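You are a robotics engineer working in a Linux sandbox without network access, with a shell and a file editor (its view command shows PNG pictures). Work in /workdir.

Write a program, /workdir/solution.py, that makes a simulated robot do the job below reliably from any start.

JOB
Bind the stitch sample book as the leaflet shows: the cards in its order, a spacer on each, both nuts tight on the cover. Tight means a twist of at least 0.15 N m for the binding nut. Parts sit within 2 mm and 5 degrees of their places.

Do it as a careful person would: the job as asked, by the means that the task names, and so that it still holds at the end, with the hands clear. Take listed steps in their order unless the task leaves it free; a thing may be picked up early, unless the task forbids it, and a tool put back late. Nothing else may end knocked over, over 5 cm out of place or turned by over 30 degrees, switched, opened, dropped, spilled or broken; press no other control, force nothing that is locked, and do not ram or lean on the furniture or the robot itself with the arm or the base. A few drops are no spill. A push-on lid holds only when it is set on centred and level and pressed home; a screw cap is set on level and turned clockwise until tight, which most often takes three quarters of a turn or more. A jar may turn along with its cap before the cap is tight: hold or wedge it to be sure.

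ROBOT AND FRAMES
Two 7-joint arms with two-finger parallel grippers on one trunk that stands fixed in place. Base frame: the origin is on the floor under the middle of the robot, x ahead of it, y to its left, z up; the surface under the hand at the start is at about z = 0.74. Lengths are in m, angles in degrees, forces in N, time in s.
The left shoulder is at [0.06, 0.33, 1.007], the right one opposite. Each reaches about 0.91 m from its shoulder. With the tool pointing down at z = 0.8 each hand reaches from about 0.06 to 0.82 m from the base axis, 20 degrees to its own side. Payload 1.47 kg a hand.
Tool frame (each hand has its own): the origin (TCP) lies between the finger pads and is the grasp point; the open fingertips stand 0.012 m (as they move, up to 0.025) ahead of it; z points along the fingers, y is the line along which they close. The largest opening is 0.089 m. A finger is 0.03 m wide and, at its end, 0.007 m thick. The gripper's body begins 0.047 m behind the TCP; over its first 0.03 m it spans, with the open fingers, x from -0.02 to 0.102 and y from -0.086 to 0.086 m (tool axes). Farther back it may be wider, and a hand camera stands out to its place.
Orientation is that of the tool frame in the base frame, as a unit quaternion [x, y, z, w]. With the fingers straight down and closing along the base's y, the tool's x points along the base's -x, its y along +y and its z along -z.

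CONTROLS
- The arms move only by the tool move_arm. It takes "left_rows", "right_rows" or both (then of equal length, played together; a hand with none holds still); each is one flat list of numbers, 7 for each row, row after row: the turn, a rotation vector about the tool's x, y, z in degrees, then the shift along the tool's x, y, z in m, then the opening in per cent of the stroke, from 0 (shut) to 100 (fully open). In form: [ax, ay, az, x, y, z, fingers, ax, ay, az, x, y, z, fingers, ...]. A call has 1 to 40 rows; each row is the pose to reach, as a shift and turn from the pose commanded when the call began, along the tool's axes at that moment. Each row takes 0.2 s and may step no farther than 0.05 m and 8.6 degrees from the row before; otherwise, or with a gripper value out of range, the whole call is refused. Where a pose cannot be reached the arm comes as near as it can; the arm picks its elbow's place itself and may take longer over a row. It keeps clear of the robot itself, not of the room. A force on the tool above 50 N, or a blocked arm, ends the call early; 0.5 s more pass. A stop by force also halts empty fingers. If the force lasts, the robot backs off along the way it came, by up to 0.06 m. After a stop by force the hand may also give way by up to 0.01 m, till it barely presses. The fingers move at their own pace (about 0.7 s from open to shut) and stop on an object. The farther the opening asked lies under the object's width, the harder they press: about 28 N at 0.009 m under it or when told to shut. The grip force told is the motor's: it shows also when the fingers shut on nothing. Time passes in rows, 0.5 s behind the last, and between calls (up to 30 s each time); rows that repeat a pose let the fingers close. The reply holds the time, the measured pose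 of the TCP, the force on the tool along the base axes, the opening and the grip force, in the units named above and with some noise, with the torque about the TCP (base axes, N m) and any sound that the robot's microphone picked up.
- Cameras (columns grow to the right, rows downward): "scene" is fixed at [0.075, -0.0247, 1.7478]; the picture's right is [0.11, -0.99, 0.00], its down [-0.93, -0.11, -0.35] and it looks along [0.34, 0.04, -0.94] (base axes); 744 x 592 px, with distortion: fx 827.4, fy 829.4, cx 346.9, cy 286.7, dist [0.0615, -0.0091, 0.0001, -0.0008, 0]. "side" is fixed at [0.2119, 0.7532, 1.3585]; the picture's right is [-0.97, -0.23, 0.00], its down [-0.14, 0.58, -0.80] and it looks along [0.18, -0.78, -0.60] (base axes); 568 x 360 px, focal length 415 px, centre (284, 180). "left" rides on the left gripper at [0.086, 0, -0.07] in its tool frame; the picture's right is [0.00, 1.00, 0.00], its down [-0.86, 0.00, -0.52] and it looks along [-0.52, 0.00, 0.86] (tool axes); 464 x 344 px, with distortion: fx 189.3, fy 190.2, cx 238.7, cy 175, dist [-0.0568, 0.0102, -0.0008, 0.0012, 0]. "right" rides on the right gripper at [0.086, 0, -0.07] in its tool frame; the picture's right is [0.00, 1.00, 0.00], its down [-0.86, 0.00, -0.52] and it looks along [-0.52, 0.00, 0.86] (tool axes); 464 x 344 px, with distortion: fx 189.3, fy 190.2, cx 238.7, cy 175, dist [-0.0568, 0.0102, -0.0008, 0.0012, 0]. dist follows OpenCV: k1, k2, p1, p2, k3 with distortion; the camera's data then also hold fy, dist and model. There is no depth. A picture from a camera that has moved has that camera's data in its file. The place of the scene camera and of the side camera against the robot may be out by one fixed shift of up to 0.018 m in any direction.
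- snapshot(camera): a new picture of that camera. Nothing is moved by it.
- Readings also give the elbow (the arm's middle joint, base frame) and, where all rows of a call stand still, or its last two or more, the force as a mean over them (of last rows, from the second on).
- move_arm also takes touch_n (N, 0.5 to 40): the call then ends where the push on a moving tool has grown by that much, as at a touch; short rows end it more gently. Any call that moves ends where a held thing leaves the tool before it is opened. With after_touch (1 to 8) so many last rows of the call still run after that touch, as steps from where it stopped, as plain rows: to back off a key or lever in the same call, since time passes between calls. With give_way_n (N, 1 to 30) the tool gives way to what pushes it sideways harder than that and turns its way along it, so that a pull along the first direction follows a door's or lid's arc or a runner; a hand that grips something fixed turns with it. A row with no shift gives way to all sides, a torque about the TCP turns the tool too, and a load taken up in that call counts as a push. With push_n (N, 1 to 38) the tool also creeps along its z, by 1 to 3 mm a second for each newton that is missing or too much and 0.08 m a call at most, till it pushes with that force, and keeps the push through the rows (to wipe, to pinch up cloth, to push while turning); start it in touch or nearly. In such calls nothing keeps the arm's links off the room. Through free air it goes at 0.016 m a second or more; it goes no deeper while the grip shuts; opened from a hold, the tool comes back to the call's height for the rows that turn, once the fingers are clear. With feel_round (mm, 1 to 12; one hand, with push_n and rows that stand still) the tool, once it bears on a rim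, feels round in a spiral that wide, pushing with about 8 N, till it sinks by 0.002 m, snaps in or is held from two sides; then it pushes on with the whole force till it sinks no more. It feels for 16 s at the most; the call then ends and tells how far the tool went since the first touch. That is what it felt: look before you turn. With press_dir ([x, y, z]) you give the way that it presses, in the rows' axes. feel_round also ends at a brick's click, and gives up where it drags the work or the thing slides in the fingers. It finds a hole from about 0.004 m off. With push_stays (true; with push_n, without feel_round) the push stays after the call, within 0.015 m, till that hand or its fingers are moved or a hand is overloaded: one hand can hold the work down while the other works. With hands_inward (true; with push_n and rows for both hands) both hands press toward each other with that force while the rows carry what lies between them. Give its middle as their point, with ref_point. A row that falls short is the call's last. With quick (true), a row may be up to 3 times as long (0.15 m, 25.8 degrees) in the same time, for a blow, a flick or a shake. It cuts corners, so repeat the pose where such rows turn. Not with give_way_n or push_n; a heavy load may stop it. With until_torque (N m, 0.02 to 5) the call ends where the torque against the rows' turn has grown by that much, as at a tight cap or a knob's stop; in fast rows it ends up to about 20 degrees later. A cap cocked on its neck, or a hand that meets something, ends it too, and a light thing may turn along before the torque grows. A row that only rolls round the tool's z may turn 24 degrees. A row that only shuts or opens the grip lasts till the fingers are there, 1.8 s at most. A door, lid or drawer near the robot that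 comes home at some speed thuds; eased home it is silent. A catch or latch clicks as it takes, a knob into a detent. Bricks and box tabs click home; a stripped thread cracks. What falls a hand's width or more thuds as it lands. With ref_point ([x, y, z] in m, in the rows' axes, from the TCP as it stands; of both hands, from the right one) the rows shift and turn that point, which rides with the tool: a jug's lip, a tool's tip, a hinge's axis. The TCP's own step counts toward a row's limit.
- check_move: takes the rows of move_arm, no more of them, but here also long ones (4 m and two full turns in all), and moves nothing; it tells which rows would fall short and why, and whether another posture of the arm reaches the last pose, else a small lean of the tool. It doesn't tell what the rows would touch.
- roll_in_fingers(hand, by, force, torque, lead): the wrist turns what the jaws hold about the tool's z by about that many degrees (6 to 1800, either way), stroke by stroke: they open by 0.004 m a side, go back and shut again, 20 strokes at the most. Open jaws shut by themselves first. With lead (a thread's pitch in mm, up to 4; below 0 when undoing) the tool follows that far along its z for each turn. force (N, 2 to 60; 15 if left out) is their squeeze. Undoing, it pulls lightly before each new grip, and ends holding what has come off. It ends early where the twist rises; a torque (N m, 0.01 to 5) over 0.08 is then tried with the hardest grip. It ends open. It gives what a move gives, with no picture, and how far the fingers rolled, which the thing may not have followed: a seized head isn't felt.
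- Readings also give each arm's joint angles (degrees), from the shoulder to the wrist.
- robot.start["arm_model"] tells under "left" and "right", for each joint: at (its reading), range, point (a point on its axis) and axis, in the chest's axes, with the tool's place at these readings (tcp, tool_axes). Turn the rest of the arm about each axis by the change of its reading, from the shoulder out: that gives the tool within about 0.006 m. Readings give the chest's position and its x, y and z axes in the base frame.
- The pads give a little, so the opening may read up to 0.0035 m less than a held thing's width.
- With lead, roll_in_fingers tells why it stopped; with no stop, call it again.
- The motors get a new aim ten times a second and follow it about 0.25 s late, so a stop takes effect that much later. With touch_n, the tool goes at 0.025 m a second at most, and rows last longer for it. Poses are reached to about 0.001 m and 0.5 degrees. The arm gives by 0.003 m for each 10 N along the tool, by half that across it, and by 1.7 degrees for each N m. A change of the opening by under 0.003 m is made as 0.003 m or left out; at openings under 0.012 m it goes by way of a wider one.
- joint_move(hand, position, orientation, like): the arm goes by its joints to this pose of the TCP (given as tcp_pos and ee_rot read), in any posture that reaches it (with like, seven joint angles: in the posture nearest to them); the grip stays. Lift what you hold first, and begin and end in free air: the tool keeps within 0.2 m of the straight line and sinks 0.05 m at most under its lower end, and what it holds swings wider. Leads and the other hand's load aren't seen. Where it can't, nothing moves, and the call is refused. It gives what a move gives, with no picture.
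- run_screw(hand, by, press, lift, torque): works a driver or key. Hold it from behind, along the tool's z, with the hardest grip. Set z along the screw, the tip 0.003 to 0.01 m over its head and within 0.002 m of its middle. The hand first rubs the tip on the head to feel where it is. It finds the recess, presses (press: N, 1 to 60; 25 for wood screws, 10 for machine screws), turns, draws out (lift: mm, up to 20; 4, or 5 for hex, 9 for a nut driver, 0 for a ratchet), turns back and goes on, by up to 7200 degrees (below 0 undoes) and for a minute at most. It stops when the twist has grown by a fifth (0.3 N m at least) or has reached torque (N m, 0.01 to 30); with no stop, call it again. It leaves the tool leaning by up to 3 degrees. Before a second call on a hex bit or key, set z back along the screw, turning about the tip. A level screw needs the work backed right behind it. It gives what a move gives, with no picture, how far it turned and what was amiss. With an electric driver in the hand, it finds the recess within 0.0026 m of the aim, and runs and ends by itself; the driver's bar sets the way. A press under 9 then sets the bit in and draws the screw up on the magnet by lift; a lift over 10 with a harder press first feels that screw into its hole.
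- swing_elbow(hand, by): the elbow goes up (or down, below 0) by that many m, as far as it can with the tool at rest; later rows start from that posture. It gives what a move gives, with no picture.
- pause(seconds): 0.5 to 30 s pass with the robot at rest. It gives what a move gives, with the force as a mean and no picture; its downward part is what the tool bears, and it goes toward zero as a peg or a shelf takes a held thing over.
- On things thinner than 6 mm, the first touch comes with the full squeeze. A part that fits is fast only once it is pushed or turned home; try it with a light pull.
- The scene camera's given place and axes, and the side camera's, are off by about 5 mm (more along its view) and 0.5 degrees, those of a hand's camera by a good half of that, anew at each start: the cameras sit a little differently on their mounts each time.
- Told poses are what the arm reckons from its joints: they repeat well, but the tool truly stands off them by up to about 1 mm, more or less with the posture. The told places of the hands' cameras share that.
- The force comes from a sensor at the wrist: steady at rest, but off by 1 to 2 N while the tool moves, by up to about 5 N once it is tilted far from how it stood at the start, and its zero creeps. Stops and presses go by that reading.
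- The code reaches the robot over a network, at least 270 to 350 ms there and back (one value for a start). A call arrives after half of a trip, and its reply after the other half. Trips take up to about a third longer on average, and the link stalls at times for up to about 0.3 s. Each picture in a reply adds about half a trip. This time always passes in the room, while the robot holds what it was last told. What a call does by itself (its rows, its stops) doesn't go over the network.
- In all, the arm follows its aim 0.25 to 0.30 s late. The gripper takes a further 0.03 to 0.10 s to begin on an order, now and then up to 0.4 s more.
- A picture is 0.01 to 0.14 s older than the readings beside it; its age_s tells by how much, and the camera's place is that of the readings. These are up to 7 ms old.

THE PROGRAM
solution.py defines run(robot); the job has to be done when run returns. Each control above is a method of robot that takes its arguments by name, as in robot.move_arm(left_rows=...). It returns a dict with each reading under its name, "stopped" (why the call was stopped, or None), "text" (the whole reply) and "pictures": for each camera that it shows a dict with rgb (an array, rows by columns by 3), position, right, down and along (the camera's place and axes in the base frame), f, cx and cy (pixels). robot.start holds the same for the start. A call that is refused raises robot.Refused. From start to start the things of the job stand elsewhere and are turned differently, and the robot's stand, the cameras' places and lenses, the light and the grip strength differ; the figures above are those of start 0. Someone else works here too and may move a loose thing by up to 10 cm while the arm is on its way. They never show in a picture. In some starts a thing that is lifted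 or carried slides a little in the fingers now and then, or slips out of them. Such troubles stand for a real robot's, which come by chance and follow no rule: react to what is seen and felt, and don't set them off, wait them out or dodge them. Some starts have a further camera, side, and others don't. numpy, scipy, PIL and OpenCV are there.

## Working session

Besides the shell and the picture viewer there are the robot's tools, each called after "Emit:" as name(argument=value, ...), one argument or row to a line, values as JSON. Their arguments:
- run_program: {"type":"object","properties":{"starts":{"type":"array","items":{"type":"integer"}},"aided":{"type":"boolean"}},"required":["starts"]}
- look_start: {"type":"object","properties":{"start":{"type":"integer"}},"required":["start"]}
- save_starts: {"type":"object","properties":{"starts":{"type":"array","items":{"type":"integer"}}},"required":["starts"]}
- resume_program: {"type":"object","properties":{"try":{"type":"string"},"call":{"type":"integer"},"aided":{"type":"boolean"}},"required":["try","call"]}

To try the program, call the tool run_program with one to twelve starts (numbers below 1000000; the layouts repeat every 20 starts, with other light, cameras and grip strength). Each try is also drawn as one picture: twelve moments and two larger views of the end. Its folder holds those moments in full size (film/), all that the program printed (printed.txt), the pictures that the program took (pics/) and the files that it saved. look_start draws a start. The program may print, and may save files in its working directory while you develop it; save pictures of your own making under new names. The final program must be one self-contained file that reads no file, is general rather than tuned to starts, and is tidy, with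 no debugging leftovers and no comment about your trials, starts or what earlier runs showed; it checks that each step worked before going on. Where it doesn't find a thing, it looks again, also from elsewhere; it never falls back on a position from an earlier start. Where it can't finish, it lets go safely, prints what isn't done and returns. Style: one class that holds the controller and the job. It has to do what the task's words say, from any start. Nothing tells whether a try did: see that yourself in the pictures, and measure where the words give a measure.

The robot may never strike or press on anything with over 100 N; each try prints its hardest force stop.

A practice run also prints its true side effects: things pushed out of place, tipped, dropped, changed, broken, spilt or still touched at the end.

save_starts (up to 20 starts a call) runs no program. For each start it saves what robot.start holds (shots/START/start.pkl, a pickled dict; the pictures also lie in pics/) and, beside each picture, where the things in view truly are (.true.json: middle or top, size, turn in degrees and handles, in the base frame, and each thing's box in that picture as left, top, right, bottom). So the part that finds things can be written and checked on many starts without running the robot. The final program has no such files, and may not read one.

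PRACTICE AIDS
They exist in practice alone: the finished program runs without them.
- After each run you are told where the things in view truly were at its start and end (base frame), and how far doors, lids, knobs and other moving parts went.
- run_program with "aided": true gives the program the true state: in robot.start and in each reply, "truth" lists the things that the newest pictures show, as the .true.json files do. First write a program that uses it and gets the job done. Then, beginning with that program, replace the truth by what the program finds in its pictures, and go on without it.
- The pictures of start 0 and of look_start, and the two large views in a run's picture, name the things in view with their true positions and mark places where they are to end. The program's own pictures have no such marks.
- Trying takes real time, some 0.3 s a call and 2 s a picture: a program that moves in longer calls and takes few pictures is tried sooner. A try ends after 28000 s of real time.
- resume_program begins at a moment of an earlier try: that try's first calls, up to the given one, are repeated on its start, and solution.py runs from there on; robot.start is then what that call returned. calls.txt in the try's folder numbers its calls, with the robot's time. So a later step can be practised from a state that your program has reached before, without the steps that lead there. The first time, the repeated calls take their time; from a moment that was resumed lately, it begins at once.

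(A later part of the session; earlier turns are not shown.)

```bash
cd /workdir; ls; cat build.sh; wc -l src/*; cat src/c_job.py | sed -n 1,470p
```

```text
__pycache__
build.sh
dev
exp
pics
runs
shots
solution.py
src
src_v1
start0
v
#!/bin/bash
# usage: build.sh clean | build.sh dev [stop stage]
cd /workdir
if [ "$1" = clean ]; then cat src/a_vision.py src/b_find.py src/c_job.py | grep -v '# DEV$' > solution.py
else cat src/a_vision.py src/b_find.py src/c_job.py src/z_dev.py > solution.py; echo "STOP_AT = '$2'" >> solution.py; fi
python3 -m py_compile solution.py && wc -l solution.py
  455 src/a_vision.py
  245 src/b_find.py
  910 src/c_job.py
   88 src/z_dev.py
 1698 total


# ---------------------------------------------------------------- ways to grip

DOWN = turn('x', 180)
JAW_ROOM = 0.007            # between each open finger and the part
SQUEEZE = 0.007             # the fingers are told to shut this much under its width
NUT_GRIP = shift(z=fingertip(NUT.width) - 0.007) @ DOWN     # the pose of a well held nut in the tool frame


def flat_grasps(part, depth):
    """Ways to take a flat part: by its long edges, or by its faces if it stands steeply.

    Each gives the tool's pose at full depth, how much of that depth it can spare, and a cost.
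    An awkward one is only good for laying the part down somewhere else.
    """
    shape, pose = part.shape, part.pose
    sine, cosine = np.abs(unit(pose[2, 1:3]))
    steep, width = sine > 0.77, shape.width * cosine + shape.height * sine
    edge = (shape.width * sine * (1 if steep else -1) + shape.height * cosine) / 2
    depth, least = (0.014, 0.006) if steep else (depth, 0.002)
    for along, half, lean in itertools.product((0, 12, -12, 24, -24, 40, -40, 58, -58), (0, 180), (0, 6, -6, 10, -10, 14, -14)):
        place = carried(pose, (along * MM, 0, -shape.height / 2)) + (0, 0, edge)
        tool = shift(*place) @ turn('z', yaw_of(pose) + half) @ DOWN @ turn('y', lean)
        slant = abs(tool[:3, 2] @ pose[:3, 0])
        yield SimpleNamespace(
            pose=tool @ shift(z=depth - 0.0075 * slant - fingertip(width)), width=width, spare=depth - least + 0.004 * slant,
            awkward=abs(along) > 30 or slant > 0.3 or sine > (0.2 if shape is SPACER else 0.09),
            cost=0.008 * abs(along) + 0.02 * abs(lean) + 1.2 * slant)


def nut_grasps(part):
    """The same for a nut. One that lies tilted is taken by the ends of its level diameter."""
    axis, tilted = part.pose[:3, 2], tilt_of(part.pose) > 20
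    heading = np.arctan2(axis[1], axis[0]) / DEG if tilted else 0
    for yaw, lean in itertools.product((0, 15, -15, 180, 165, 195) if tilted else range(0, 360, 15), (0, 12, -12, 24, -24)):
        tool = shift(*(part.pose @ KNOB)[:3, 3]) @ turn('z', heading + yaw) @ DOWN @ turn('y', lean)
        yield SimpleNamespace(
            pose=tool @ shift(z=-(NUT_GRIP @ KNOB)[2, 3]), width=NUT.width, spare=0.003, awkward=part.stray or lean != 0,
            cost=0.02 * abs(lean) + 0.3 * (tilted and yaw % 180 != 0))


# ---------------------------------------------------------------- the controller and the job

HANDS = {'left': 1, 'right': -1}
ATTEMPTS = 20
GRIPPER_HULL = np.vstack([box((-0.016, 0.016), (-0.03, 0.03), (0.025,)), box((-0.02,), (-0.086, 0.086), (-0.047,)),
                          box((0.11,), (-0.03, 0.03), (-0.047, -0.11)), box((-0.05,), (-0.05, 0.05), (-0.11,))])


def cheapest(options):
    return min(options, key=lambda option: option.cost, default=None)


class Binder:
    """Finds the parts, stacks them on the posts and tightens the nuts, with whichever hand is nearer."""

    def __init__(self, robot):
        self.robot, self.readings = robot, robot.start
        self.arms = {hand: self.describe_arm(hand) for hand in HANDS}
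        self.hand = None        # the hand that is out at work
        self.held = None        # the part that it holds, with its pose in the tool frame
        self.book = shift(z=TABLE_GUESS + TABLE_DEPTH)
        self.leaflet = None
        self.fixtures = JIG.top  # points on what is fixed to the board, in the book's frame
        self.loose = []         # the parts last seen lying about
        self.misses = []        # the tool's poses at grips that failed
        self.layers = 0         # how many parts are on the posts
        self.fastened = []      # the hand that tightened each nut, and its pose then in the book's frame
        self.to_do = (['finding the back cover', 'reading the leaflet']
                      + [f'{shape.name} {layer // 2 + 1}' for layer, shape in enumerate(LAYERS[:-1])]
                      + ['the front cover', 'the first nut', 'the second nut', 'trying the first nut again'])

    def describe_arm(self, hand):
        model, start = self.readings['arm_model'][hand], self.readings
        points, axis = np.array(model['point']), np.array(model['tool_axes'][2])
        wrist = points[5] - model['tcp']
        tool = self.measured(hand)
        return SimpleNamespace(
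            shoulder=points[1] @ np.array(start['chest axes']) + start['chest position'],
            span=np.linalg.norm(points[3] - points[1]) + np.linalg.norm(points[5] - points[3]),
            behind=wrist @ axis, aside=np.linalg.norm(np.cross(wrist, axis)),
            sense=np.sign(axis @ model['axis'][6]), aim=tool, gap=start[hand + '_finger_gap'],
            camera=inverse(tool) @ make_view(start['pictures'][hand]).camera, mount=np.eye(4),
            offset=np.eye(4), book=None)

    # ------------------------------------------------------------ what an arm can do

    @property
    def arm(self):
        return self.arms[self.hand]

    def reading(self, name):
        return self.readings[f'{self.hand}_{name}']

    def measured(self, hand):
        return frame(Rotation.from_quat(self.readings[hand + '_ee_rot']).as_matrix(), self.readings[hand + '_tcp_pos'])

    def reaches(self, hand, pose):
        arm = self.arms[hand]
        flange = carried(pose, (0, 0, arm.behind)) - arm.shoulder
        sideways = np.linalg.norm(np.cross(flange, pose[:3, 2]))
        return np.hypot(flange @ pose[:3, 2], sideways - arm.aside) < arm.span - 0.014

    def within_reach(self, hand, pose):
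        """The pose drawn level toward the shoulder until the arm reaches it."""
        toward = (self.arms[hand].shoulder - pose[:3, 3]) * (1, 1, 0)
        options = (shift(*toward * share) @ pose for share in np.arange(0, 0.6, 0.01))
        return next((option for option in options if self.reaches(hand, option)), pose)

    def wrist(self, hand):
        """The last joint's angle, counted clockwise as seen from above."""
        return self.arms[hand].sense * self.readings[hand + '_joint angles'][6]

    def wrist_plan(self, hand, start, wrist, goal):
        """The turn about the vertical between two poses that suits the last joint, and about where it ends."""
        arm = self.arms[hand]
        before, after = (np.arctan2(*(pose[:3, 3] - arm.shoulder)[1::-1]) / DEG for pose in (start, goal))
        short = wrapped(yaw_of(goal) - yaw_of(start))
        ends = {way: wrist + wrapped(after - before) - way for way in (short, short - 360, short + 360)}
        way = short if abs(ends[short]) < 175 else min(ends, key=lambda option: abs(ends[option]))
        return way, ends[way]

    def wrist_at(self, hand, pose):
        return self.wrist_plan(hand, self.arms[hand].aim, self.wrist(hand), pose)[1]

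    def clears_leaflet(self, pose):
        if self.leaflet is None:
            return True
        x, y, z = carried(inverse(self.leaflet) @ pose, GRIPPER_HULL).T
        return not ((np.abs(x) < 0.235) & (y < 0.33) & (z < 0.012) & (z > -0.2)).any()

    def feasible(self, hand, pose):
        return (self.reaches(hand, pose) and self.reaches(hand, shift(z=0.07) @ pose)
                and abs(self.wrist_at(hand, pose)) < 160 and self.clears_leaflet(pose))

    def viewpoint(self, pose):
        """The pose drawn back as far as the arm's reach and the leaflet demand."""
        pose = self.within_reach(self.hand, pose)
        while not self.clears_leaflet(pose):
            pose = shift(x=-0.01) @ pose
        return pose

    def easy_yaw(self, hand):
        """With this yaw the camera points to the middle, and the wrist has room to both sides."""
        return -90 * HANDS[hand]

    # ------------------------------------------------------------ moving

    def play(self, rows, **options):
        """Plays rows of shift (m) and turn (rad) from the commanded pose, and keeps track of that pose."""
        arm, rows = self.arm, np.array(rows)
        opening = np.full((len(rows), 1), min(100.0, 100 * arm.gap / STROKE))
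        flat = np.hstack([rows[:, 3:] / DEG, rows[:, :3], opening]).ravel().tolist()
        self.readings = self.robot.move_arm(**{self.hand + '_rows': flat}, **options)
        actual, aim = self.measured(self.hand), arm.aim @ twist(rows[-1])
        if self.readings['stopped']:
            ends = np.vstack([np.zeros(6), rows, 2 * rows[-1] - (rows[-2] if len(rows) > 1 else 0)])
            path = [arm.aim @ twist(first + share * (second - first))
                    for first, second in zip(ends, ends[1:]) for share in np.arange(0, 1, 0.1)]
            aim = min(path, key=lambda pose: np.linalg.norm(untwist(inverse(pose) @ actual) * np.repeat([1, 0.1], 3)))
        error = untwist(inverse(aim) @ actual)
        astray = np.linalg.norm(error[:3]) > 0.006 or np.linalg.norm(error[3:]) > 2.5 * DEG
        arm.aim = aim @ twist(error * (1 if astray else 0 if options else 0.2))
        note('play', self, len(rows), error, options, astray)  # DEV
        return not self.readings['stopped'] and not astray

    def move(self, *goals, step=0.04, **options):
        """Moves through the poses, and tells whether it got there."""
        path, wrist = [self.arm.aim], self.wrist(self.hand)
        for goal in goals:
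            start = path[-1]
            way, wrist = self.wrist_plan(self.hand, start, wrist, goal)
            lean = untwist(inverse(start) @ turn('z', -way) @ goal) * np.repeat([0, 1], 3)
            length = goal[:3, 3] - start[:3, 3]
            count = max(1, np.linalg.norm(length) / step, (abs(way) + np.linalg.norm(lean) / DEG) / 8)
            for share in np.linspace(0, 1, int(np.ceil(count)) + 1)[1:]:
                rotation = turn('z', way * share) @ start @ twist(lean * share)
                path.append(frame(rotation[:3, :3], start[:3, 3] + length * share))
        path = path[1:] + path[-1:] * (0 if options else 2)
        while path:
            rows = [untwist(inverse(self.arm.aim) @ pose) for pose in path[:40]]
            rows = list(itertools.takewhile(lambda row: np.linalg.norm(row[3:]) < 170 * DEG, rows))
            if not self.play(rows, **options):
                return False
            path = path[len(rows):]
        return True

    def travel(self, goal):
        """Goes to a pose by way of a height that clears the posts."""
        start = self.arm.aim
        height = max(self.travel_height(), min(start[2, 3], goal[2, 3]))
        if self.held:
            lowest = body(self.held.shape, goal @ self.held.grip)[:, 2].min()
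            height = max(height, goal[2, 3] + self.book[2, 3] + POST_HEIGHT + 0.012 - lowest)
        corners = [at_height(pose, height) for pose in (start, goal) if pose[2, 3] < height - 0.002]
        if self.move(*corners, goal):
            return True
        if self.held and not self.holds():
            return False
        return self.move(at_height(self.arm.aim, height), at_height(goal, max(height, goal[2, 3])), goal)

    def travel_height(self):
        return self.book[2, 3] + POST_HEIGHT + 0.046

    def rise(self):
        if self.arm.aim[2, 3] < self.travel_height():
            self.move(at_height(self.arm.aim, self.travel_height()), step=0.015)

    def lower(self, goal, force, step=0.002):
        """Goes gently to a pose, stops at a touch, and tells how much height is left."""
        self.move(goal, step=step, touch_n=force)
        return self.measured(self.hand)[2, 3] - goal[2, 3]

    def roll(self, degrees, sink=0.0, rate=24.0, **options):
        """Sets the fingers, then turns the tool about its own axis while it goes ahead by sink."""
        shares = np.linspace(0, 1, int(np.ceil(abs(degrees) / rate)) + 1)
        return self.play([(0, 0, sink * share, 0, 0, degrees * DEG * share) for share in shares], **options)

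    def fingers(self, gap):
        self.arm.gap = gap
        self.play(np.zeros((2, 6)))

    def holds(self):
        gap = self.reading('finger_gap')
        return gap > 0.0006 and abs(gap - self.held.gap) < 0.0028 and self.reading('grip_force') > 3

    def touch(self, spots, force, reach):
        """Brings shut fingers down on the first of some spots that suits the arm, and up to reach past it.
        Gives how far over the spot they met something."""
        tools = [spot @ DOWN @ shift(z=-fingertip(0)) for spot in spots]
        hands = sorted(HANDS, key=lambda hand: hand != self.hand)
        for hand, tool in itertools.product(hands, tools):
            if self.feasible(hand, tool):
                self.use(hand)
                self.arm.gap = 0
                self.travel(at_height(tool, max(self.travel_height(), tool[2, 3] + 0.012)))
                self.lower(shift(z=0.004) @ tool, force, 0.005)
                return self.lower(shift(z=-reach) @ tool, force) - reach
        raise RuntimeError('the book is out of reach')

    def park(self):
        side = HANDS[self.hand]
        self.travel(shift(0.32, side * 0.39, TABLE_GUESS + 0.27) @ turn('z', self.easy_yaw(self.hand)) @ DOWN)

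    def use(self, hand):
        """Makes this the hand at work, with the other one out of its way."""
        if hand != self.hand:
            self.hand = next(other for other in HANDS if other != hand)
            self.park()
            self.hand = hand
            if self.arm.book is not None:
                self.book = self.arm.book

    # ------------------------------------------------------------ looking

    def view_of(self, camera, picture):
        view = make_view(picture)
        if camera not in HANDS:
            return view
        arm = self.arms[camera]
        view.tool, view.reading = arm.offset @ view.camera @ inverse(arm.camera), self.measured(camera)
        view.camera = view.tool @ arm.camera @ arm.mount
        return without(view, *gripper_bodies(view.tool, self.readings[camera + '_finger_gap']))

    def look(self, camera=None):
        camera = camera or self.hand
        return self.view_of(camera, self.robot.snapshot(camera=camera)['pictures'][camera])

    def look_from(self, pose):
        self.travel(self.viewpoint(pose))
        return self.look()

    def uncluttered(self, view):
        """The view without the nuts on the posts and the leaflet, whose drawings look much like the parts."""
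        hidden = [body(NUT, self.nut_seat(post), 0.004) for post in range(len(self.fastened))]
        if self.leaflet is not None:
            hidden.append(carried(self.leaflet, box(steps(0.215, 0.043), np.linspace(0.006, 0.31, 9), (0,))))
        return without(view, *hidden)

    def overlook(self, hand, x, y, height):
        """A picture with the hand's camera high over a place."""
        self.use(hand)
        self.arm.gap = STROKE
        tool = turn('z', self.easy_yaw(hand)) @ DOWN @ turn('y', 12)
        return self.look_from(shift(x, y, self.book[2, 3] + height) @ tool @ shift(x=-0.02))

    def outlooks(self):
        """Pictures of the work place, each from somewhere else."""
        x, y = self.book[:2, 3] if self.book[0, 3] else (0.5, 0.0)
        hands = sorted(HANDS, key=lambda hand: hand != self.hand)
        yield self.look('scene')
        for hand in hands:
            yield self.overlook(hand, x - 0.06, y + HANDS[hand] * 0.17, 0.2)
        self.park()
        yield self.look('scene')
        for hand, (ahead, aside) in itertools.product(hands[::-1], ((0.03, 0.0), (-0.18, 0.05), (-0.16, 0.28), (0.03, 0.28))):
            yield self.overlook(hand, x + ahead, np.clip(y + HANDS[hand] * aside, -0.45, 0.45), 0.15)

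    # ------------------------------------------------------------ keeping track of the parts

    def seat(self, layer):
        return self.book @ shift(y=CARD.spine - LAYERS[layer].spine, z=(layer + 1) * CARD.height)

    def nut_seat(self, post):
        return self.seat(len(LAYERS) - 1) @ shift(POSTS[post], COVER.spine, NUT.height)

    def floor(self, points):
        """The height of the board, or of the table beside it, under each point."""
        places = carried(inverse(self.book), points)[:, :2]
        on_board = ((places > BOARD[0]) & (places < BOARD[1])).all(1)
        return self.book[2, 3] - np.where(on_board, BOARD_DEPTH, TABLE_DEPTH)

    def obstacles(self, but=None):
        """Points on top of all that stands about."""
        things = [(self.book, self.fixtures)] + [(self.seat(layer), LAYERS[layer].top) for layer in range(self.layers)[-2:]]
        things += [(self.nut_seat(post), NUT.top) for post in range(len(self.fastened))]
        things += [(part.pose, part.shape.top) for part in self.loose if part is not but]
        return np.vstack([carried(*thing) for thing in things])

    def settle(self, part, slack):
        """Calls a part a stray unless it lies as parts are laid out, which tells its height exactly."""
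        if part.shape is NUT:
            heights = self.floor(carried(part.pose, 1.1 * NUT_RIM[:, :3])) + NUT.height
            neat = np.ptp(heights) == 0 and part.pose[2, 2] > 0
        else:
            heights = [self.book[2, 3] + REST_HEIGHT]
            neat = abs((yaw_of(part.pose) - yaw_of(self.book) + 45) % 90 - 45) < 4
        part.stray = not (neat and tilt_of(part.pose) < 3 and abs(part.pose[2, 3] - heights[0]) < slack)
        if not part.stray:
            part.pose = at_height(levelled(part.pose), heights[0])

    def survey(self, views, shape, near=None, tilted=False, slack=0.015):
        """Notes the loose parts of a shape that some views show near a pose, or anywhere, and gives them."""
        views = [self.uncluttered(view) for view in views]
        place, radius, count = ((0.5, 0.0), 0.5, 14) if near is None else (near[:2, 3], 0.13, 6)
        if shape is NUT:
            rises = range(-9, 43, 3) if len(views) > 1 else (0,)
            fits = find_nuts(views, (*place, self.book[2, 3] + 0.006), radius, count // 2 + 1, rises)
        else:
            fits = find_flat(views, shape, (*place, self.book[2, 3] + 0.008), radius, count, tilted)
        note('survey', shape.name, len(views), [(round(f.support, 2), untwist(f.pose), round(tilt_of(f.pose))) for f in fits])  # DEV
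        for found in fits:
            self.settle(found, slack)
            self.loose = [part for part in self.loose if not self.same(part, found)]
        self.loose += fits
        return fits

    def suits(self, part, shape, colour):
        return part.shape is shape and (colour is None or np.linalg.norm(part.tint - colour) < 0.2)

    def same(self, first, second):
        """Whether two sightings are of one part."""
        if not self.suits(first, second.shape, second.tint):
            return False
        if first.shape is SPACER:
            return in_line(first.pose, second.pose, 0.026, 12)
        return first.shape is not NUT or apart(first.pose, second.pose) < 0.026

    def forget(self, part):
        self.loose = [other for other in self.loose if other is not part]

    def known(self, shape, colour=None):
        return [part for part in self.loose if self.suits(part, shape, colour)]

    def seek(self, shape, colour, count):
        """The known loose parts of a kind; looks round until there are enough of them or no place is left."""
        outlooks = enumerate(self.outlooks())
        while len(self.known(shape, colour)) < count:
            number, view = next(outlooks, (0, None))
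            if view is None:
                break
            self.survey([view], shape)
            if number > 2 and shape is not NUT and len(self.known(shape, colour)) < count:
                self.survey([view], shape, tilted=True)
        if not self.known(shape, colour):
            raise RuntimeError(f'a {shape.name} is nowhere to be seen')
        return self.known(shape, colour)

    # ------------------------------------------------------------ getting ready

    def find_book(self, views):
        for view in itertools.chain(views, self.outlooks()):
            found = best(find_flat([view], BACK, (0.5, 0.0, self.book[2, 3]), 0.45, 14))
            if found:
                self.book = levelled(slid(view, found.pose, self.book[2, 3]))
                return
        raise RuntimeError('the back cover is nowhere to be seen')

    def nearer_hand(self, pose):
        return min(HANDS, key=lambda hand: np.linalg.norm(self.arms[hand].shoulder - pose[:3, 3]))

    def leaflet_views(self, views):
        """Pictures of the leaflet from in front of it, by either hand and from more than one distance."""
        foot = shift(*self.book[:3, 3] + (0.14, 0, -TABLE_DEPTH)) @ turn('z', -90)
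        for view in views:
            found = find_leaflet(view, foot)
            if found.support > 0.75:
                self.leaflet = found.pose
                break
        hands = sorted(HANDS, key=lambda hand: hand != self.nearer_hand(foot))
        for distance, hand in itertools.product((0.27, 0.34), hands):
            self.use(hand)
            sheet = foot @ LEAFLET_SLOPE if self.leaflet is None else self.leaflet
            camera = sheet @ shift(-0.03 * HANDS[hand], 0.27) @ turn('x', 8) @ shift(z=distance) @ turn('y', 180)
            self.arm.gap = STROKE
            self.travel(self.within_reach(hand, camera @ inverse(self.arm.camera)))
            view = self.look()
            found = find_leaflet(view, foot)
            note('leaflet', found.support, untwist(inverse(sheet) @ found.pose))  # DEV
            if found.support > 0.55:
                self.leaflet = found.pose
                yield view

    def read_leaflet(self, views):
        """The cards' tints in the leaflet's order."""
        for view in self.leaflet_views(views):
            for earlier, shape in itertools.product(views, (CARD, COVER, SPACER)):
                self.survey([earlier], shape)
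            cards = self.seek(CARD, None, SAMPLES)
            if len(cards) < SAMPLES:
                raise RuntimeError('a card is nowhere to be seen')
            order = read_order(view, self.leaflet, np.array([card.tint for card in cards]))
            if order is not None:
                return order
        raise RuntimeError('the leaflet could not be read')

    def book_views(self, hand):
        """Three pictures of the back cover with the hand turned three ways, and its pose by each of them."""
        for lift in (0, 0.02, 0.04):
            views, poses = [], []
            for yaw, height in ((0, 0.09), (self.easy_yaw(hand), 0.12), (-165 * HANDS[hand], 0.09)):
                self.travel(self.within_reach(hand, shift(*self.book[:3, 3]) @ shift(z=height + lift) @ turn('z', yaw) @ DOWN))
                view = self.look()
                found = best(find_flat([self.uncluttered(view)], BACK, self.book[:3, 3], 0.12, 5))
                if not found:
                    break
                reverse = found.pose[:3, 0] @ self.book[:3, 0] < 0
                self.book = at_height(levelled(found.pose), self.book[2, 3]) @ turn('z', 180 * reverse)
                views.append(view)
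                poses.append(found.pose @ turn('z', 180 * reverse))
            else:
                return views, poses
        raise RuntimeError('the back cover does not show from close by')

    def align(self, views):
        """Finds the fixed shift between the arm's readings and its camera's told places, and moves the views by it."""
        slopes = np.vstack([np.hstack([view.tool[:3, :3], np.eye(3)[:, :2]]) for view in views])
        misses = np.concatenate([(view.reading - view.tool)[:3, 3] for view in views])
        in_tool, level = np.split(np.linalg.lstsq(slopes, misses, rcond=None)[0], [3])
        note('aligned', in_tool * 1e3, level * 1e3)  # DEV
        self.arm.camera, self.arm.offset = shift(*-in_tool) @ self.arm.camera, shift(*level)
        for view in views:
            view.camera = self.arm.offset @ view.camera

    def calibrate(self, hand):
        """Finds where the book stands for this hand, and how its camera sits, by three looks and a touch."""
        self.use(hand)
        self.arm.gap = 0.05
        views, poses = self.book_views(hand)
        side = turn('z', 0 if posts_side(views, poses) > 0 else 180)
        self.align(views)
        rough = fit(views, BACK, self.book, (5, 5, 3, 0, 0, 1), (3, 0.4), (2, 2, 1.2, 0.8), poses)
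        spots = [rough.pose @ side @ shift(x, -0.01) @ turn('z', yaw) for x in (0, 0.06, -0.06) for yaw in (90, -90)]
        height = self.touch(spots, 2.5, 0.009)
        self.rise()
        self.use(hand)
        if abs(height) > 0.007:
            raise RuntimeError('the back cover was not felt where it was seen')
        exact = fit(views, BACK, shift(z=height) @ rough.pose, (3, 3, 0, 0, 0, 1), (3, 0.4), (2, 2, 1.2, 0.8), poses)
```

```bash
cd /workdir; sed -n 470,930p src/c_job.py
```

```text
        exact = fit(views, BACK, shift(z=height) @ rough.pose, (3, 3, 0, 0, 0, 1), (3, 0.4), (2, 2, 1.2, 0.8), poses)
        note('calibrated', hand, rough.support, untwist(rough.pose), exact.support, untwist(exact.pose), untwist(exact.mount))  # DEV
        if exact.support < 0.6:
            raise RuntimeError('the back cover could not be measured')
        self.arm.mount = exact.mount
        self.book = self.arm.book = exact.pose @ side

    # ------------------------------------------------------------ choosing a part and a grip

    def headroom(self, obstacles, tool, width):
        """How much deeper the fingers could go and still open round a width and shut on it."""
        x, y, z = carried(inverse(tool), obstacles).T
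        outside = np.abs(y) - width / 2 - JAW_ROOM
        setback = np.interp(outside, (0.0085, 0.009, 0.016, 0.03), (0, 0.018, 0.03, 0.06))
        near = (np.abs(x) < 0.017) & (outside > -JAW_ROOM - 0.001) & (outside < 0.05)
        span = width / 2 + JAW_ROOM + 0.007
        tips = carried(tool, box((-0.015, 0.015), (-span, span), (fingertip(width),)))
        return min((z + setback - fingertip(width))[near].min(initial=1), (tips[:, 2] - self.floor(tips)).min())

    def seats(self):
        """The poses in which the next flat part may lie on the posts."""
        seat = self.seat(self.layers)
        return [seat, seat @ turn('z', 180)] if LAYERS[self.layers] is SPACER else [seat]

    def over_post(self, hand):
        """The tool's pose that grips the next nut on its seat."""
        return shift(*self.nut_seat(len(self.fastened))[:3, 3]) @ turn('z', self.easy_yaw(hand)) @ inverse(NUT_GRIP)

    def placeable(self, hand, part, tool):
        if part.shape is NUT:
            return self.feasible(hand, self.over_post(hand))
        return any(self.feasible(hand, seat @ inverse(part.pose) @ tool) for seat in self.seats())

    def plan(self, part):
        """The best hand and grip for a part. Strays come cheap, most of all near the book, and covered parts dear."""
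        shape, obstacles = part.shape, self.obstacles(part)
        obstacles = obstacles[np.linalg.norm(obstacles[:, :2] - part.pose[:2, 3], axis=1) < 0.15]
        x, y, z = carried(inverse(part.pose), obstacles).T
        covered = ((np.abs(x) < shape.length / 2) & (np.abs(y) < shape.width / 2) & (z > 0.002)).any()
        urgency = part.stray * (9 if apart(part.pose, self.book) < 0.09 else 2) - 3 * covered
        grasps = nut_grasps(part) if shape is NUT else flat_grasps(part, 0.006 if self.layers < len(LAYERS) - 2 else 0.0045)
        chosen = SimpleNamespace(cost=np.inf)
        for grasp in sorted(grasps, key=lambda grasp: grasp.cost):
            if grasp.cost - urgency > chosen.cost:
                break
            lack = max(0.0, 0.0004 - self.headroom(obstacles, grasp.pose, grasp.width))
            pose = grasp.pose @ shift(z=-min(lack, grasp.spare))
            failures = sum(0.3 * (apart(pose, miss) < 0.08) + 0.4 * (apart(pose, miss) < 0.008 and askew(pose, miss) < 9)
                           for miss in self.misses)
            for hand in HANDS:
                feasible, awkward = self.feasible(hand, pose), grasp.awkward or not self.placeable(hand, part, pose)
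                cost = (grasp.cost + 100 * lack + 3 * (lack > grasp.spare) + failures + awkward + 20 * (not feasible) - urgency
                        + np.linalg.norm(pose[:3, 3] - self.arms[hand].shoulder) + 0.1 * (hand != self.hand)
                        + abs(self.wrist_at(hand, pose)) / 1500)
                chosen = cheapest([chosen, SimpleNamespace(part=part, hand=hand, pose=pose, width=grasp.width, cost=cost,
                                                           awkward=awkward, feasible=feasible, shallow=lack > 0.002)])
        return chosen

    def inspect(self, plan):
        """Looks at a part from close above, from three sides unless it should be on its rests.
        Gives the parts of its shape that were seen well enough to grip them."""
        part, shape = plan.part, plan.part.shape
        self.forget(part)
        if shape is not NUT and not part.stray:
            self.arm.gap = shape.width + 0.02
            fits = self.survey([self.look_from(at_height(plan.pose, self.travel_height()))], shape, part.pose, slack=0.0023)
            return [found for found in fits if not found.stray and apart(found.pose, part.pose) < 0.03]
        self.arm.gap = STROKE
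        height, places = (0.1, ((-60, 0), (0, -40), (0, 40))) if shape is NUT else (0.125, ((20, 0), (-30, -60), (-30, 60)))
        hover = shift(*part.pose[:2, 3], self.book[2, 3] + height) @ turn('z', yaw_of(plan.pose)) @ DOWN
        views = [self.look_from(hover @ shift(x * MM, y * MM)) for x, y in places]
        for other in (CARD, COVER, SPACER, NUT):
            if other is not shape and self.known(other):
                self.survey(views[:1], other, part.pose)
        fits = self.survey(views, shape, part.pose, True, 0.004 if shape is NUT else 0.002)
        return [found for found in fits if apart(found.pose, part.pose) < (0.05 if shape is NUT else 0.12)]

    def locate(self, shape, colour, count):
        """Chooses a part of a kind and looks at it. Gives the plan to take it, or None if that needs another look."""
        plan = cheapest(map(self.plan, self.seek(shape, colour, count)))
        self.use(plan.hand)
        fresh, plans = self.inspect(plan), []
        for part in fresh:
            if not part.stray:
                self.fixtures = np.vstack([self.fixtures, *(carried(inverse(self.book) @ part.pose, rest) for rest in shape.rests)])
        for plan in map(self.plan, self.known(shape, colour)):
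            plan.ready = plan.hand == self.hand and any(plan.part is part for part in fresh)
            plan.cost -= 0.25 * plan.ready
            plans.append(plan)
        plan = cheapest(plans)
        note('plan', plan and (plan.hand, plan.ready, plan.part.stray, plan.cost, plan.awkward, plan.shallow, plan.feasible, untwist(inverse(plan.part.pose) @ plan.pose @ DOWN)))  # DEV
        if plan and not plan.feasible and plan.ready:
            raise RuntimeError(f'a {shape.name} lies out of reach')
        return plan if plan and plan.ready else None

    # ------------------------------------------------------------ picking up and putting down

    def reach_round(self, plan):
        """Brings the open fingers down round a part; where it lies low, they feel for what it lies on."""
        self.arm.gap = plan.width + 2 * JAW_ROOM
        top = body(plan.part.shape, plan.part.pose)[:, 2].max()
        self.travel(at_height(plan.pose, max(self.travel_height(), top + 0.04)))
        if not plan.shallow:
            return self.lower(plan.pose, 4, 0.005) < 0.0025
        advance = fingertip(plan.width) - fingertip(self.arm.gap)
        self.lower(shift(z=0.003) @ plan.pose, 4, 0.005)
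        left = self.lower(shift(z=-advance - 0.0012) @ plan.pose, 3)
        return left < 0.003 and self.move(shift(z=left - 0.0009) @ plan.pose)

    def take(self, plan):
        """Grips a part and lifts it; tells whether it is held fit to go to its place."""
        part = plan.part
        if not self.reach_round(plan):
            part.stray = True
            self.misses.append(plan.pose)
            self.rise()
            return False
        self.fingers(max(0.0, plan.width - SQUEEZE))
        if plan.awkward and self.reading('grip_force') < 3:
            self.fingers(0)
        self.forget(part)
        self.held = SimpleNamespace(shape=part.shape, tint=part.tint, grip=inverse(self.measured(self.hand)) @ part.pose,
                                    gap=self.reading('finger_gap') if plan.awkward else plan.width - 0.001)
        fit_to_place = not plan.awkward
        if fit_to_place and part.shape is NUT and self.holds():
            self.held.grip = shift(z=self.held.grip[2, 3]) @ DOWN
            fit_to_place = self.nut_slip(self.look()) < 0.006
        if self.holds():
            self.rise()
        if not self.holds():
            self.misses.append(plan.pose)
        elif fit_to_place:
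            return True
        self.put_aside()
        return False

    def let_go(self):
        """Opens the fingers, and notes where the part should be."""
        held, self.held = self.held, None
        self.loose.append(SimpleNamespace(shape=held.shape, tint=held.tint, pose=self.arm.aim @ held.grip, stray=True))
        self.fingers(held.shape.width + 2 * JAW_ROOM)

    def free_place(self):
        """A tool pose that stands the held part on a clear patch of the board, leaning so that it falls the right way up."""
        shape, grip, obstacles, options = self.held.shape, self.held.grip, self.obstacles(), []
        if shape is NUT:
            lean = turn('y', np.clip(np.arcsin(grip[0, 2]) / DEG, -24, 24))
        else:
            lean = turn('x', np.copysign(25, -grip[1, 2]) if self.held.gap < 0.006 else 0)
        for x, y, yaw in itertools.product(steps(0.2, 0.02), np.arange(-0.16, 0.05, 0.04), range(0, 360, 90)):
            spot = self.book @ shift(x, y, -BOARD_DEPTH) @ turn('z', yaw)
            corners = body(shape, spot @ DOWN @ lean @ grip)
            tool = shift(*spot[:3, 3] - (*corners.mean(0)[:2], corners[:, 2].min())) @ spot @ DOWN @ lean
            along, across, _ = np.abs(carried(inverse(spot), obstacles)).T
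            crowd = ((along < shape.length / 2 + 0.014) & (across < shape.width / 2 + 0.022)).sum()
            cost = (min(crowd, 1) + crowd / 500 + 500 * np.ptp(self.floor(body(shape, spot, 0.005)))
                    + 20 * (not self.feasible(self.hand, tool)) + apart(tool, self.arm.aim) + apart(tool, self.book)
                    + abs(self.wrist_at(self.hand, tool)) / 1500)
            options.append(SimpleNamespace(pose=tool, cost=cost))
        return cheapest(options).pose

    def put_aside(self):
        """Lays the part down clear of the others if it is still in the fingers; else notes where it was lost."""
        if self.holds():
            self.rise()
            goal = self.free_place()
            note('aside', untwist(inverse(self.book) @ goal @ self.held.grip))  # DEV
            if self.travel(at_height(goal, max(self.travel_height(), goal[2, 3] + 0.03))):
                self.lower(shift(z=-0.008) @ goal, 3, 0.004)
        self.let_go()
        self.rise()

    # ------------------------------------------------------------ stacking

    def see_held(self, view):
        """Measures how the held flat part sits in the fingers, and gives its pose, or None if it is gone."""
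        shape, pose = self.held.shape, view.tool @ self.held.grip
        slack = (2, 1, 1, 0.5 if shape is SPACER else 1.5, 2, 1)
        found = fit([view], shape, pose, slack, reaches=(2, 1.5, 1, 0.8))
        if found.support < 0.8:
            guesses = likeliest([view], shape, variations(pose, x=steps(30, 2), z=steps(4, 2), pitch=steps(30, 2)), 4)
            other = best(fit([view], shape, guess, slack, reaches=(2, 1.5, 1, 0.8)) for guess in guesses)
            found = other if other.support > found.support + 0.08 else found
        note('held', shape.name, round(found.support, 2), untwist(inverse(pose) @ found.pose), untwist(found.pose))  # DEV
        if found.support < 0.45 or not self.holds():
            return None
        self.held.grip = inverse(view.tool) @ found.pose
        return found.pose

    def tool_for(self, part_pose):
        return part_pose @ inverse(self.held.grip)

    def sight_book(self, view):
        """The book's pose by the corners of its jig, seen past the held part. If the board has moved, that is noted."""
        stack = body(CARD, self.book @ shift(z=(self.layers + 1) * CARD.height), 0.001, (self.layers + 1) * CARD.height)
        view = without(view, body(self.held.shape, view.tool @ self.held.grip, 0.001), stack)
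        found = fit([view], JIG, self.book, (0.3, 0.3, 0, 0, 0, 0.05), reaches=(2, 1.2, 0.8))
        if found.support < 0.6:
            guesses = likeliest([view], JIG, variations(self.book, steps(12, 1.5), steps(12, 1.5), yaw=steps(3, 0.75)), 4)
            other = best(fit([view], JIG, guess, (2, 2, 0, 0, 0, 0.5), reaches=(1.5, 1.2, 0.8)) for guess in guesses)
            found = other if other.support > found.support + 0.15 else found
        note('jig', round(found.support, 2), untwist(inverse(self.book) @ found.pose))  # DEV
        if found.support < 0.5:
            return self.book
        if apart(found.pose, self.book) > 0.0012:
            for arm in self.arms.values():
                arm.book = found.pose @ inverse(self.book) @ arm.book
            self.book = self.arm.book
        return found.pose

    def thread_on(self):
        """Brings the held part down the posts and lets it go; tells whether it got there."""
        shape = self.held.shape
        on_book = inverse(self.book) @ min(self.seats(), key=lambda seat: (
            not self.feasible(self.hand, self.tool_for(seat)), abs(self.wrist_at(self.hand, self.tool_for(seat)))))
        clear = POST_HEIGHT + shape.height - on_book[2, 3]
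        for dx, dy in ((0, 0), (0, 0), (0, 1.2), (0, -1.2), (1.2, 0), (-1.2, 0)):
            view = self.look_from(self.tool_for(self.book @ shift(0, -0.012, clear + 0.016) @ on_book))
            if self.see_held(view) is None or tilt_of(self.held.grip) > 22:
                break
            seat = self.sight_book(view) @ shift(dx * MM, dy * MM) @ on_book
            self.move(*(self.tool_for(shift(z=clear + gap) @ seat) for gap in (0.014, 0.005)), step=0.005)
            if self.holds() and self.descend(shift(z=clear - 0.0055) @ seat, 0.0015):
                pose = self.see_held(self.look())
                if pose is not None and tilt_of(pose) < 3 and pose[2, 3] < seat[2, 3] + clear - 0.003 and apart(pose, seat) < 0.003:
                    self.descend(shift(z=self.standoff(seat)) @ seat, 0.002)
                    self.let_go()
                    self.rise()
                    return True
            self.rise()
            if not self.holds():
                break
        self.put_aside()
        return False

    def descend(self, part_pose, tolerance):
        """Lowers the held part to a pose; a rub on the posts may take a second, firmer go."""
        goal = shift(z=part_pose[2, 3] - (self.arm.aim @ self.held.grip)[2, 3]) @ self.arm.aim
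        return any(self.holds() and self.lower(goal, force) < tolerance for force in (3, 4, 6))

    def standoff(self, seat):
        """How far over its seat the held part is when the fingertips meet what lies there."""
        shape = self.held.shape
        tips = carried(self.tool_for(seat), box((-0.015, 0.015), (0,), (fingertip(shape.width),)))
        return max(0.0, seat[2, 3] - (0 if shape is SPACER else shape.height) - tips[:, 2].min()) + 0.0003

    def on_posts(self, part):
        seat = self.seat(self.layers) @ shift(y=LAYERS[self.layers].spine - part.shape.spine)
        return apart(seat, part.pose) < 0.005 and askew(seat, part.pose) < 20

    def press_home(self):
        """Presses on the newest part beside the posts, rubbing it about if it hangs; tells whether it sits at its height."""
        spine = self.seat(self.layers) @ shift(y=LAYERS[self.layers].spine + 0.004)
        for x in (0,) if self.layers < len(LAYERS) - 2 else (0.028, -0.028):
            spots = [spine @ shift(x) @ turn('z', yaw) for yaw in range(0, 360, 90)]
            high = self.touch(sorted(spots, key=lambda spot: abs(wrapped(yaw_of(spot) - yaw_of(self.arm.aim)))), 4, 0.002)
            for _ in range(3):
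                note('pressed', self.layers, x, high * 1e3)  # DEV
                if high < 0.001:
                    break
                bearing = shift(z=-0.0012) @ self.arm.aim
                self.move(*(shift(dx * MM, dy * MM) @ bearing for dx, dy in ((1, 1), (-1, 1), (-1, -1), (1, -1), (0, 0))), step=0.001)
                high = self.lower(at_height(bearing, spine[2, 3] + fingertip(0) - 0.002), 5) - 0.002
            self.rise()
            if abs(high) > 0.0014:
                return False
        return True

    def lay(self, colour):
        """Puts the next flat part on the posts."""
        shape = LAYERS[self.layers]
        count = SAMPLES - self.layers // 2 if shape is SPACER else 1
        for _ in range(ATTEMPTS):
            plan = self.locate(shape, colour, count)
            if plan and (self.on_posts(plan.part) and self.press_home()
                         or self.take(plan) and self.thread_on() and self.press_home()):
                self.loose = [part for part in self.loose if not self.on_posts(part)]
                self.layers, self.misses = self.layers + 1, []
                return
        raise RuntimeError(f'a {shape.name} would not go onto the posts')

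    # ------------------------------------------------------------ the nuts

    def nut_slip(self, view):
        """Measures the held nut by its hole, and tells how far that is from where it was thought to be."""
        before = view.tool @ self.held.grip
        found = find_hole(view, before) if self.holds() else None
        note('nut', found is not None and untwist(inverse(before) @ found))  # DEV
        if found is None:
            return np.inf
        self.held.grip = inverse(view.tool) @ found
        return apart(before, found)

    def set_nut(self):
        """Sets the held nut on the next post's tip and lets it go. Gives the tool's pose round it, or None."""
        for dx, dy in ((0, 0), (0, 0), (1.3, 0), (-1.3, 0), (0, 1), (0, -1)):
            tool = self.over_post(self.hand)
            view = self.look_from(at_height(tool @ shift(x=-self.arm.camera[0, 3]), self.travel_height() + 0.008))
            if self.nut_slip(view) > 0.0005:
                break
            guess = at_height(shift(*tool[:3, 3]), self.book[2, 3] + POST_HEIGHT)
            tip = find_post(view, guess)
            note('post', tip is not None and untwist(inverse(guess) @ tip))  # DEV
            if tip is None:
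                tip = self.sight_book(view) @ shift(POSTS[len(self.fastened)], COVER.spine, POST_HEIGHT)
            bottom = (tool @ self.held.grip @ shift(z=-NUT.height))[:3, 3]
            goal = shift(*tip[:3, 3] - bottom) @ tool @ shift(dx * MM, dy * MM)
            self.move(at_height(goal, self.arm.aim[2, 3]))
            self.move(shift(z=0.005) @ goal, step=0.005)
            if any(self.holds() and self.lower(shift(z=-PILOT - 0.001) @ goal, force, 0.0012) < 0.0027 for force in (3, 5)):
                if self.nut_slip(self.look()) > 0.001:
                    break
                self.let_go()
                tool = shift(*tip[:2, 3] - tool[:2, 3]) @ tool
                self.move(shift(z=tip[2, 3] - PILOT - self.seat(len(LAYERS) - 1)[2, 3]) @ tool)
                return tool
            self.rise()
        self.put_aside()
        return None

    def stroke(self, degrees, squeeze, sink=0.0, **options):
        """Winds the open hand back, grips the nut and turns it (clockwise above zero); tells whether a twist stopped it."""
        self.arm.gap, way = NUT.width + 0.012, np.sign(degrees)
        self.roll(way * min(168 - abs(degrees) - way * self.wrist(self.hand), -1.0))
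        self.arm.gap = NUT.width - squeeze
        self.roll(degrees, sink + PITCH * degrees / 360, **options)
        note('stroke', self.wrist(self.hand), self.readings['stopped'])  # DEV
        return 'torque' in (self.readings['stopped'] or '')

    def has_nut(self):
        return abs(self.reading('finger_gap') - NUT.width) < 0.0038

    def tighten(self):
        """Turns the nut slowly with a firm grip; tells whether the twist came up to the mark."""
        return any(self.stroke(110, 0.012, rate=3, until_torque=TIGHT) for _ in range(4))

    def leave_nut(self):
        self.fingers(NUT.width + 0.016)
        self.rise()

    def regrip(self, tool):
        """Brings the open fingers round a nut that is on its post."""
        self.arm.gap = NUT.width + 0.016
        self.travel(shift(z=0.014) @ tool)
        return self.lower(tool, 4, 0.004) < 0.002

    def screw_down(self, tool):
        """Runs the nut between the open fingers down and tightens it; tells whether it is tight on the cover.
        One that stays high is taken off again."""
        hand, tight = self.hand, False
        for count in range(12):
            tight = self.stroke(336, 0.006, 0.0008 * (count == 0), until_torque=0.1) and self.tighten()
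            if tight or not self.has_nut():
                break
        there = self.has_nut()
        self.leave_nut()
        if not there:
            return False
        high = self.touch([tool @ NUT_GRIP], 3, 0.002)
        self.rise()
        note('nut height', high * 1e3, tight)  # DEV
        if tight and abs(high) < 0.0014:
            self.fastened.append((hand, inverse(self.book) @ tool))
            return True
        if high > -0.0014:
            self.unscrew(shift(z=high) @ tool, POST_HEIGHT - len(LAYERS) * CARD.height - high)
        return False

    def unscrew(self, tool, length):
        """Undoes a nut that has this length of its post in it, and puts it aside."""
        self.loose = [part for part in self.loose if apart(part.pose, tool) > 0.01]
        stuck = not self.regrip(tool)
        for _ in range(int(max(0.0, length - PILOT) / PITCH * 1.2) + 2):
            stuck = stuck or self.stroke(-336, 0.012, until_torque=0.8)
        if stuck:
            raise RuntimeError('a nut is stuck on its post')
        self.held = SimpleNamespace(shape=NUT, tint=None, grip=NUT_GRIP, gap=NUT.width - 0.001)
        self.put_aside()

    def fasten(self):
        """Puts a nut on the next post and tightens it."""
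        for _ in range(ATTEMPTS):
            plan = self.locate(NUT, None, len(POSTS) - len(self.fastened))
            tool = self.set_nut() if plan and self.take(plan) else None
            if tool is not None and self.screw_down(tool):
                self.loose, self.misses = [part for part in self.loose if apart(part.pose, tool) > 0.01], []
                return
        raise RuntimeError('a nut would not go down its post')

    def retighten(self):
        """Tries the first nut again, now that the second has drawn the stack together."""
        hand, tool = self.fastened[0]
        self.use(hand)
        if not (self.regrip(self.book @ tool) and self.tighten()):
            raise RuntimeError('the first nut did not come tight again')
        self.leave_nut()

    # ------------------------------------------------------------ the job

    def bind(self):
        views = [self.view_of(camera, self.readings['pictures'][camera]) for camera in ('scene', *HANDS)]
        self.find_book(views)
        self.to_do.pop(0)
        order = self.read_leaflet(views)
        self.to_do.pop(0)
        note('order', np.round(order, 2).tolist())  # DEV
        for hand in sorted(HANDS, key=lambda hand: hand != self.hand):
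            self.calibrate(hand)
        for view in views:
            self.survey([view], NUT)
        self.order = order  # DEV
        stage('ready', self)  # DEV
        for layer, shape in enumerate(LAYERS):
            self.lay(order[layer // 2] if shape is CARD else None)
            self.to_do.pop(0)
        stage('stacked', self)  # DEV
        for step in (self.fasten, self.fasten, self.retighten):
            step()
            self.to_do.pop(0)

    def clear_away(self):
        """Leaves nothing in the hand, and takes it out of the way."""
        if self.held:
            self.put_aside()
        if self.hand:
            self.fingers(min(STROKE, self.reading('finger_gap') + 0.012))
            self.rise()
            self.park()

    def run(self):
        try:
            self.bind()
        except (RuntimeError, self.robot.Refused) as trouble:
            print(f'Stopped because {trouble}. Not done: {", ".join(self.to_do)}.')
        else:
            print('The book is bound and both nuts are tight.')
        self.clear_away()


def run(robot):
    Binder(robot).run()
```

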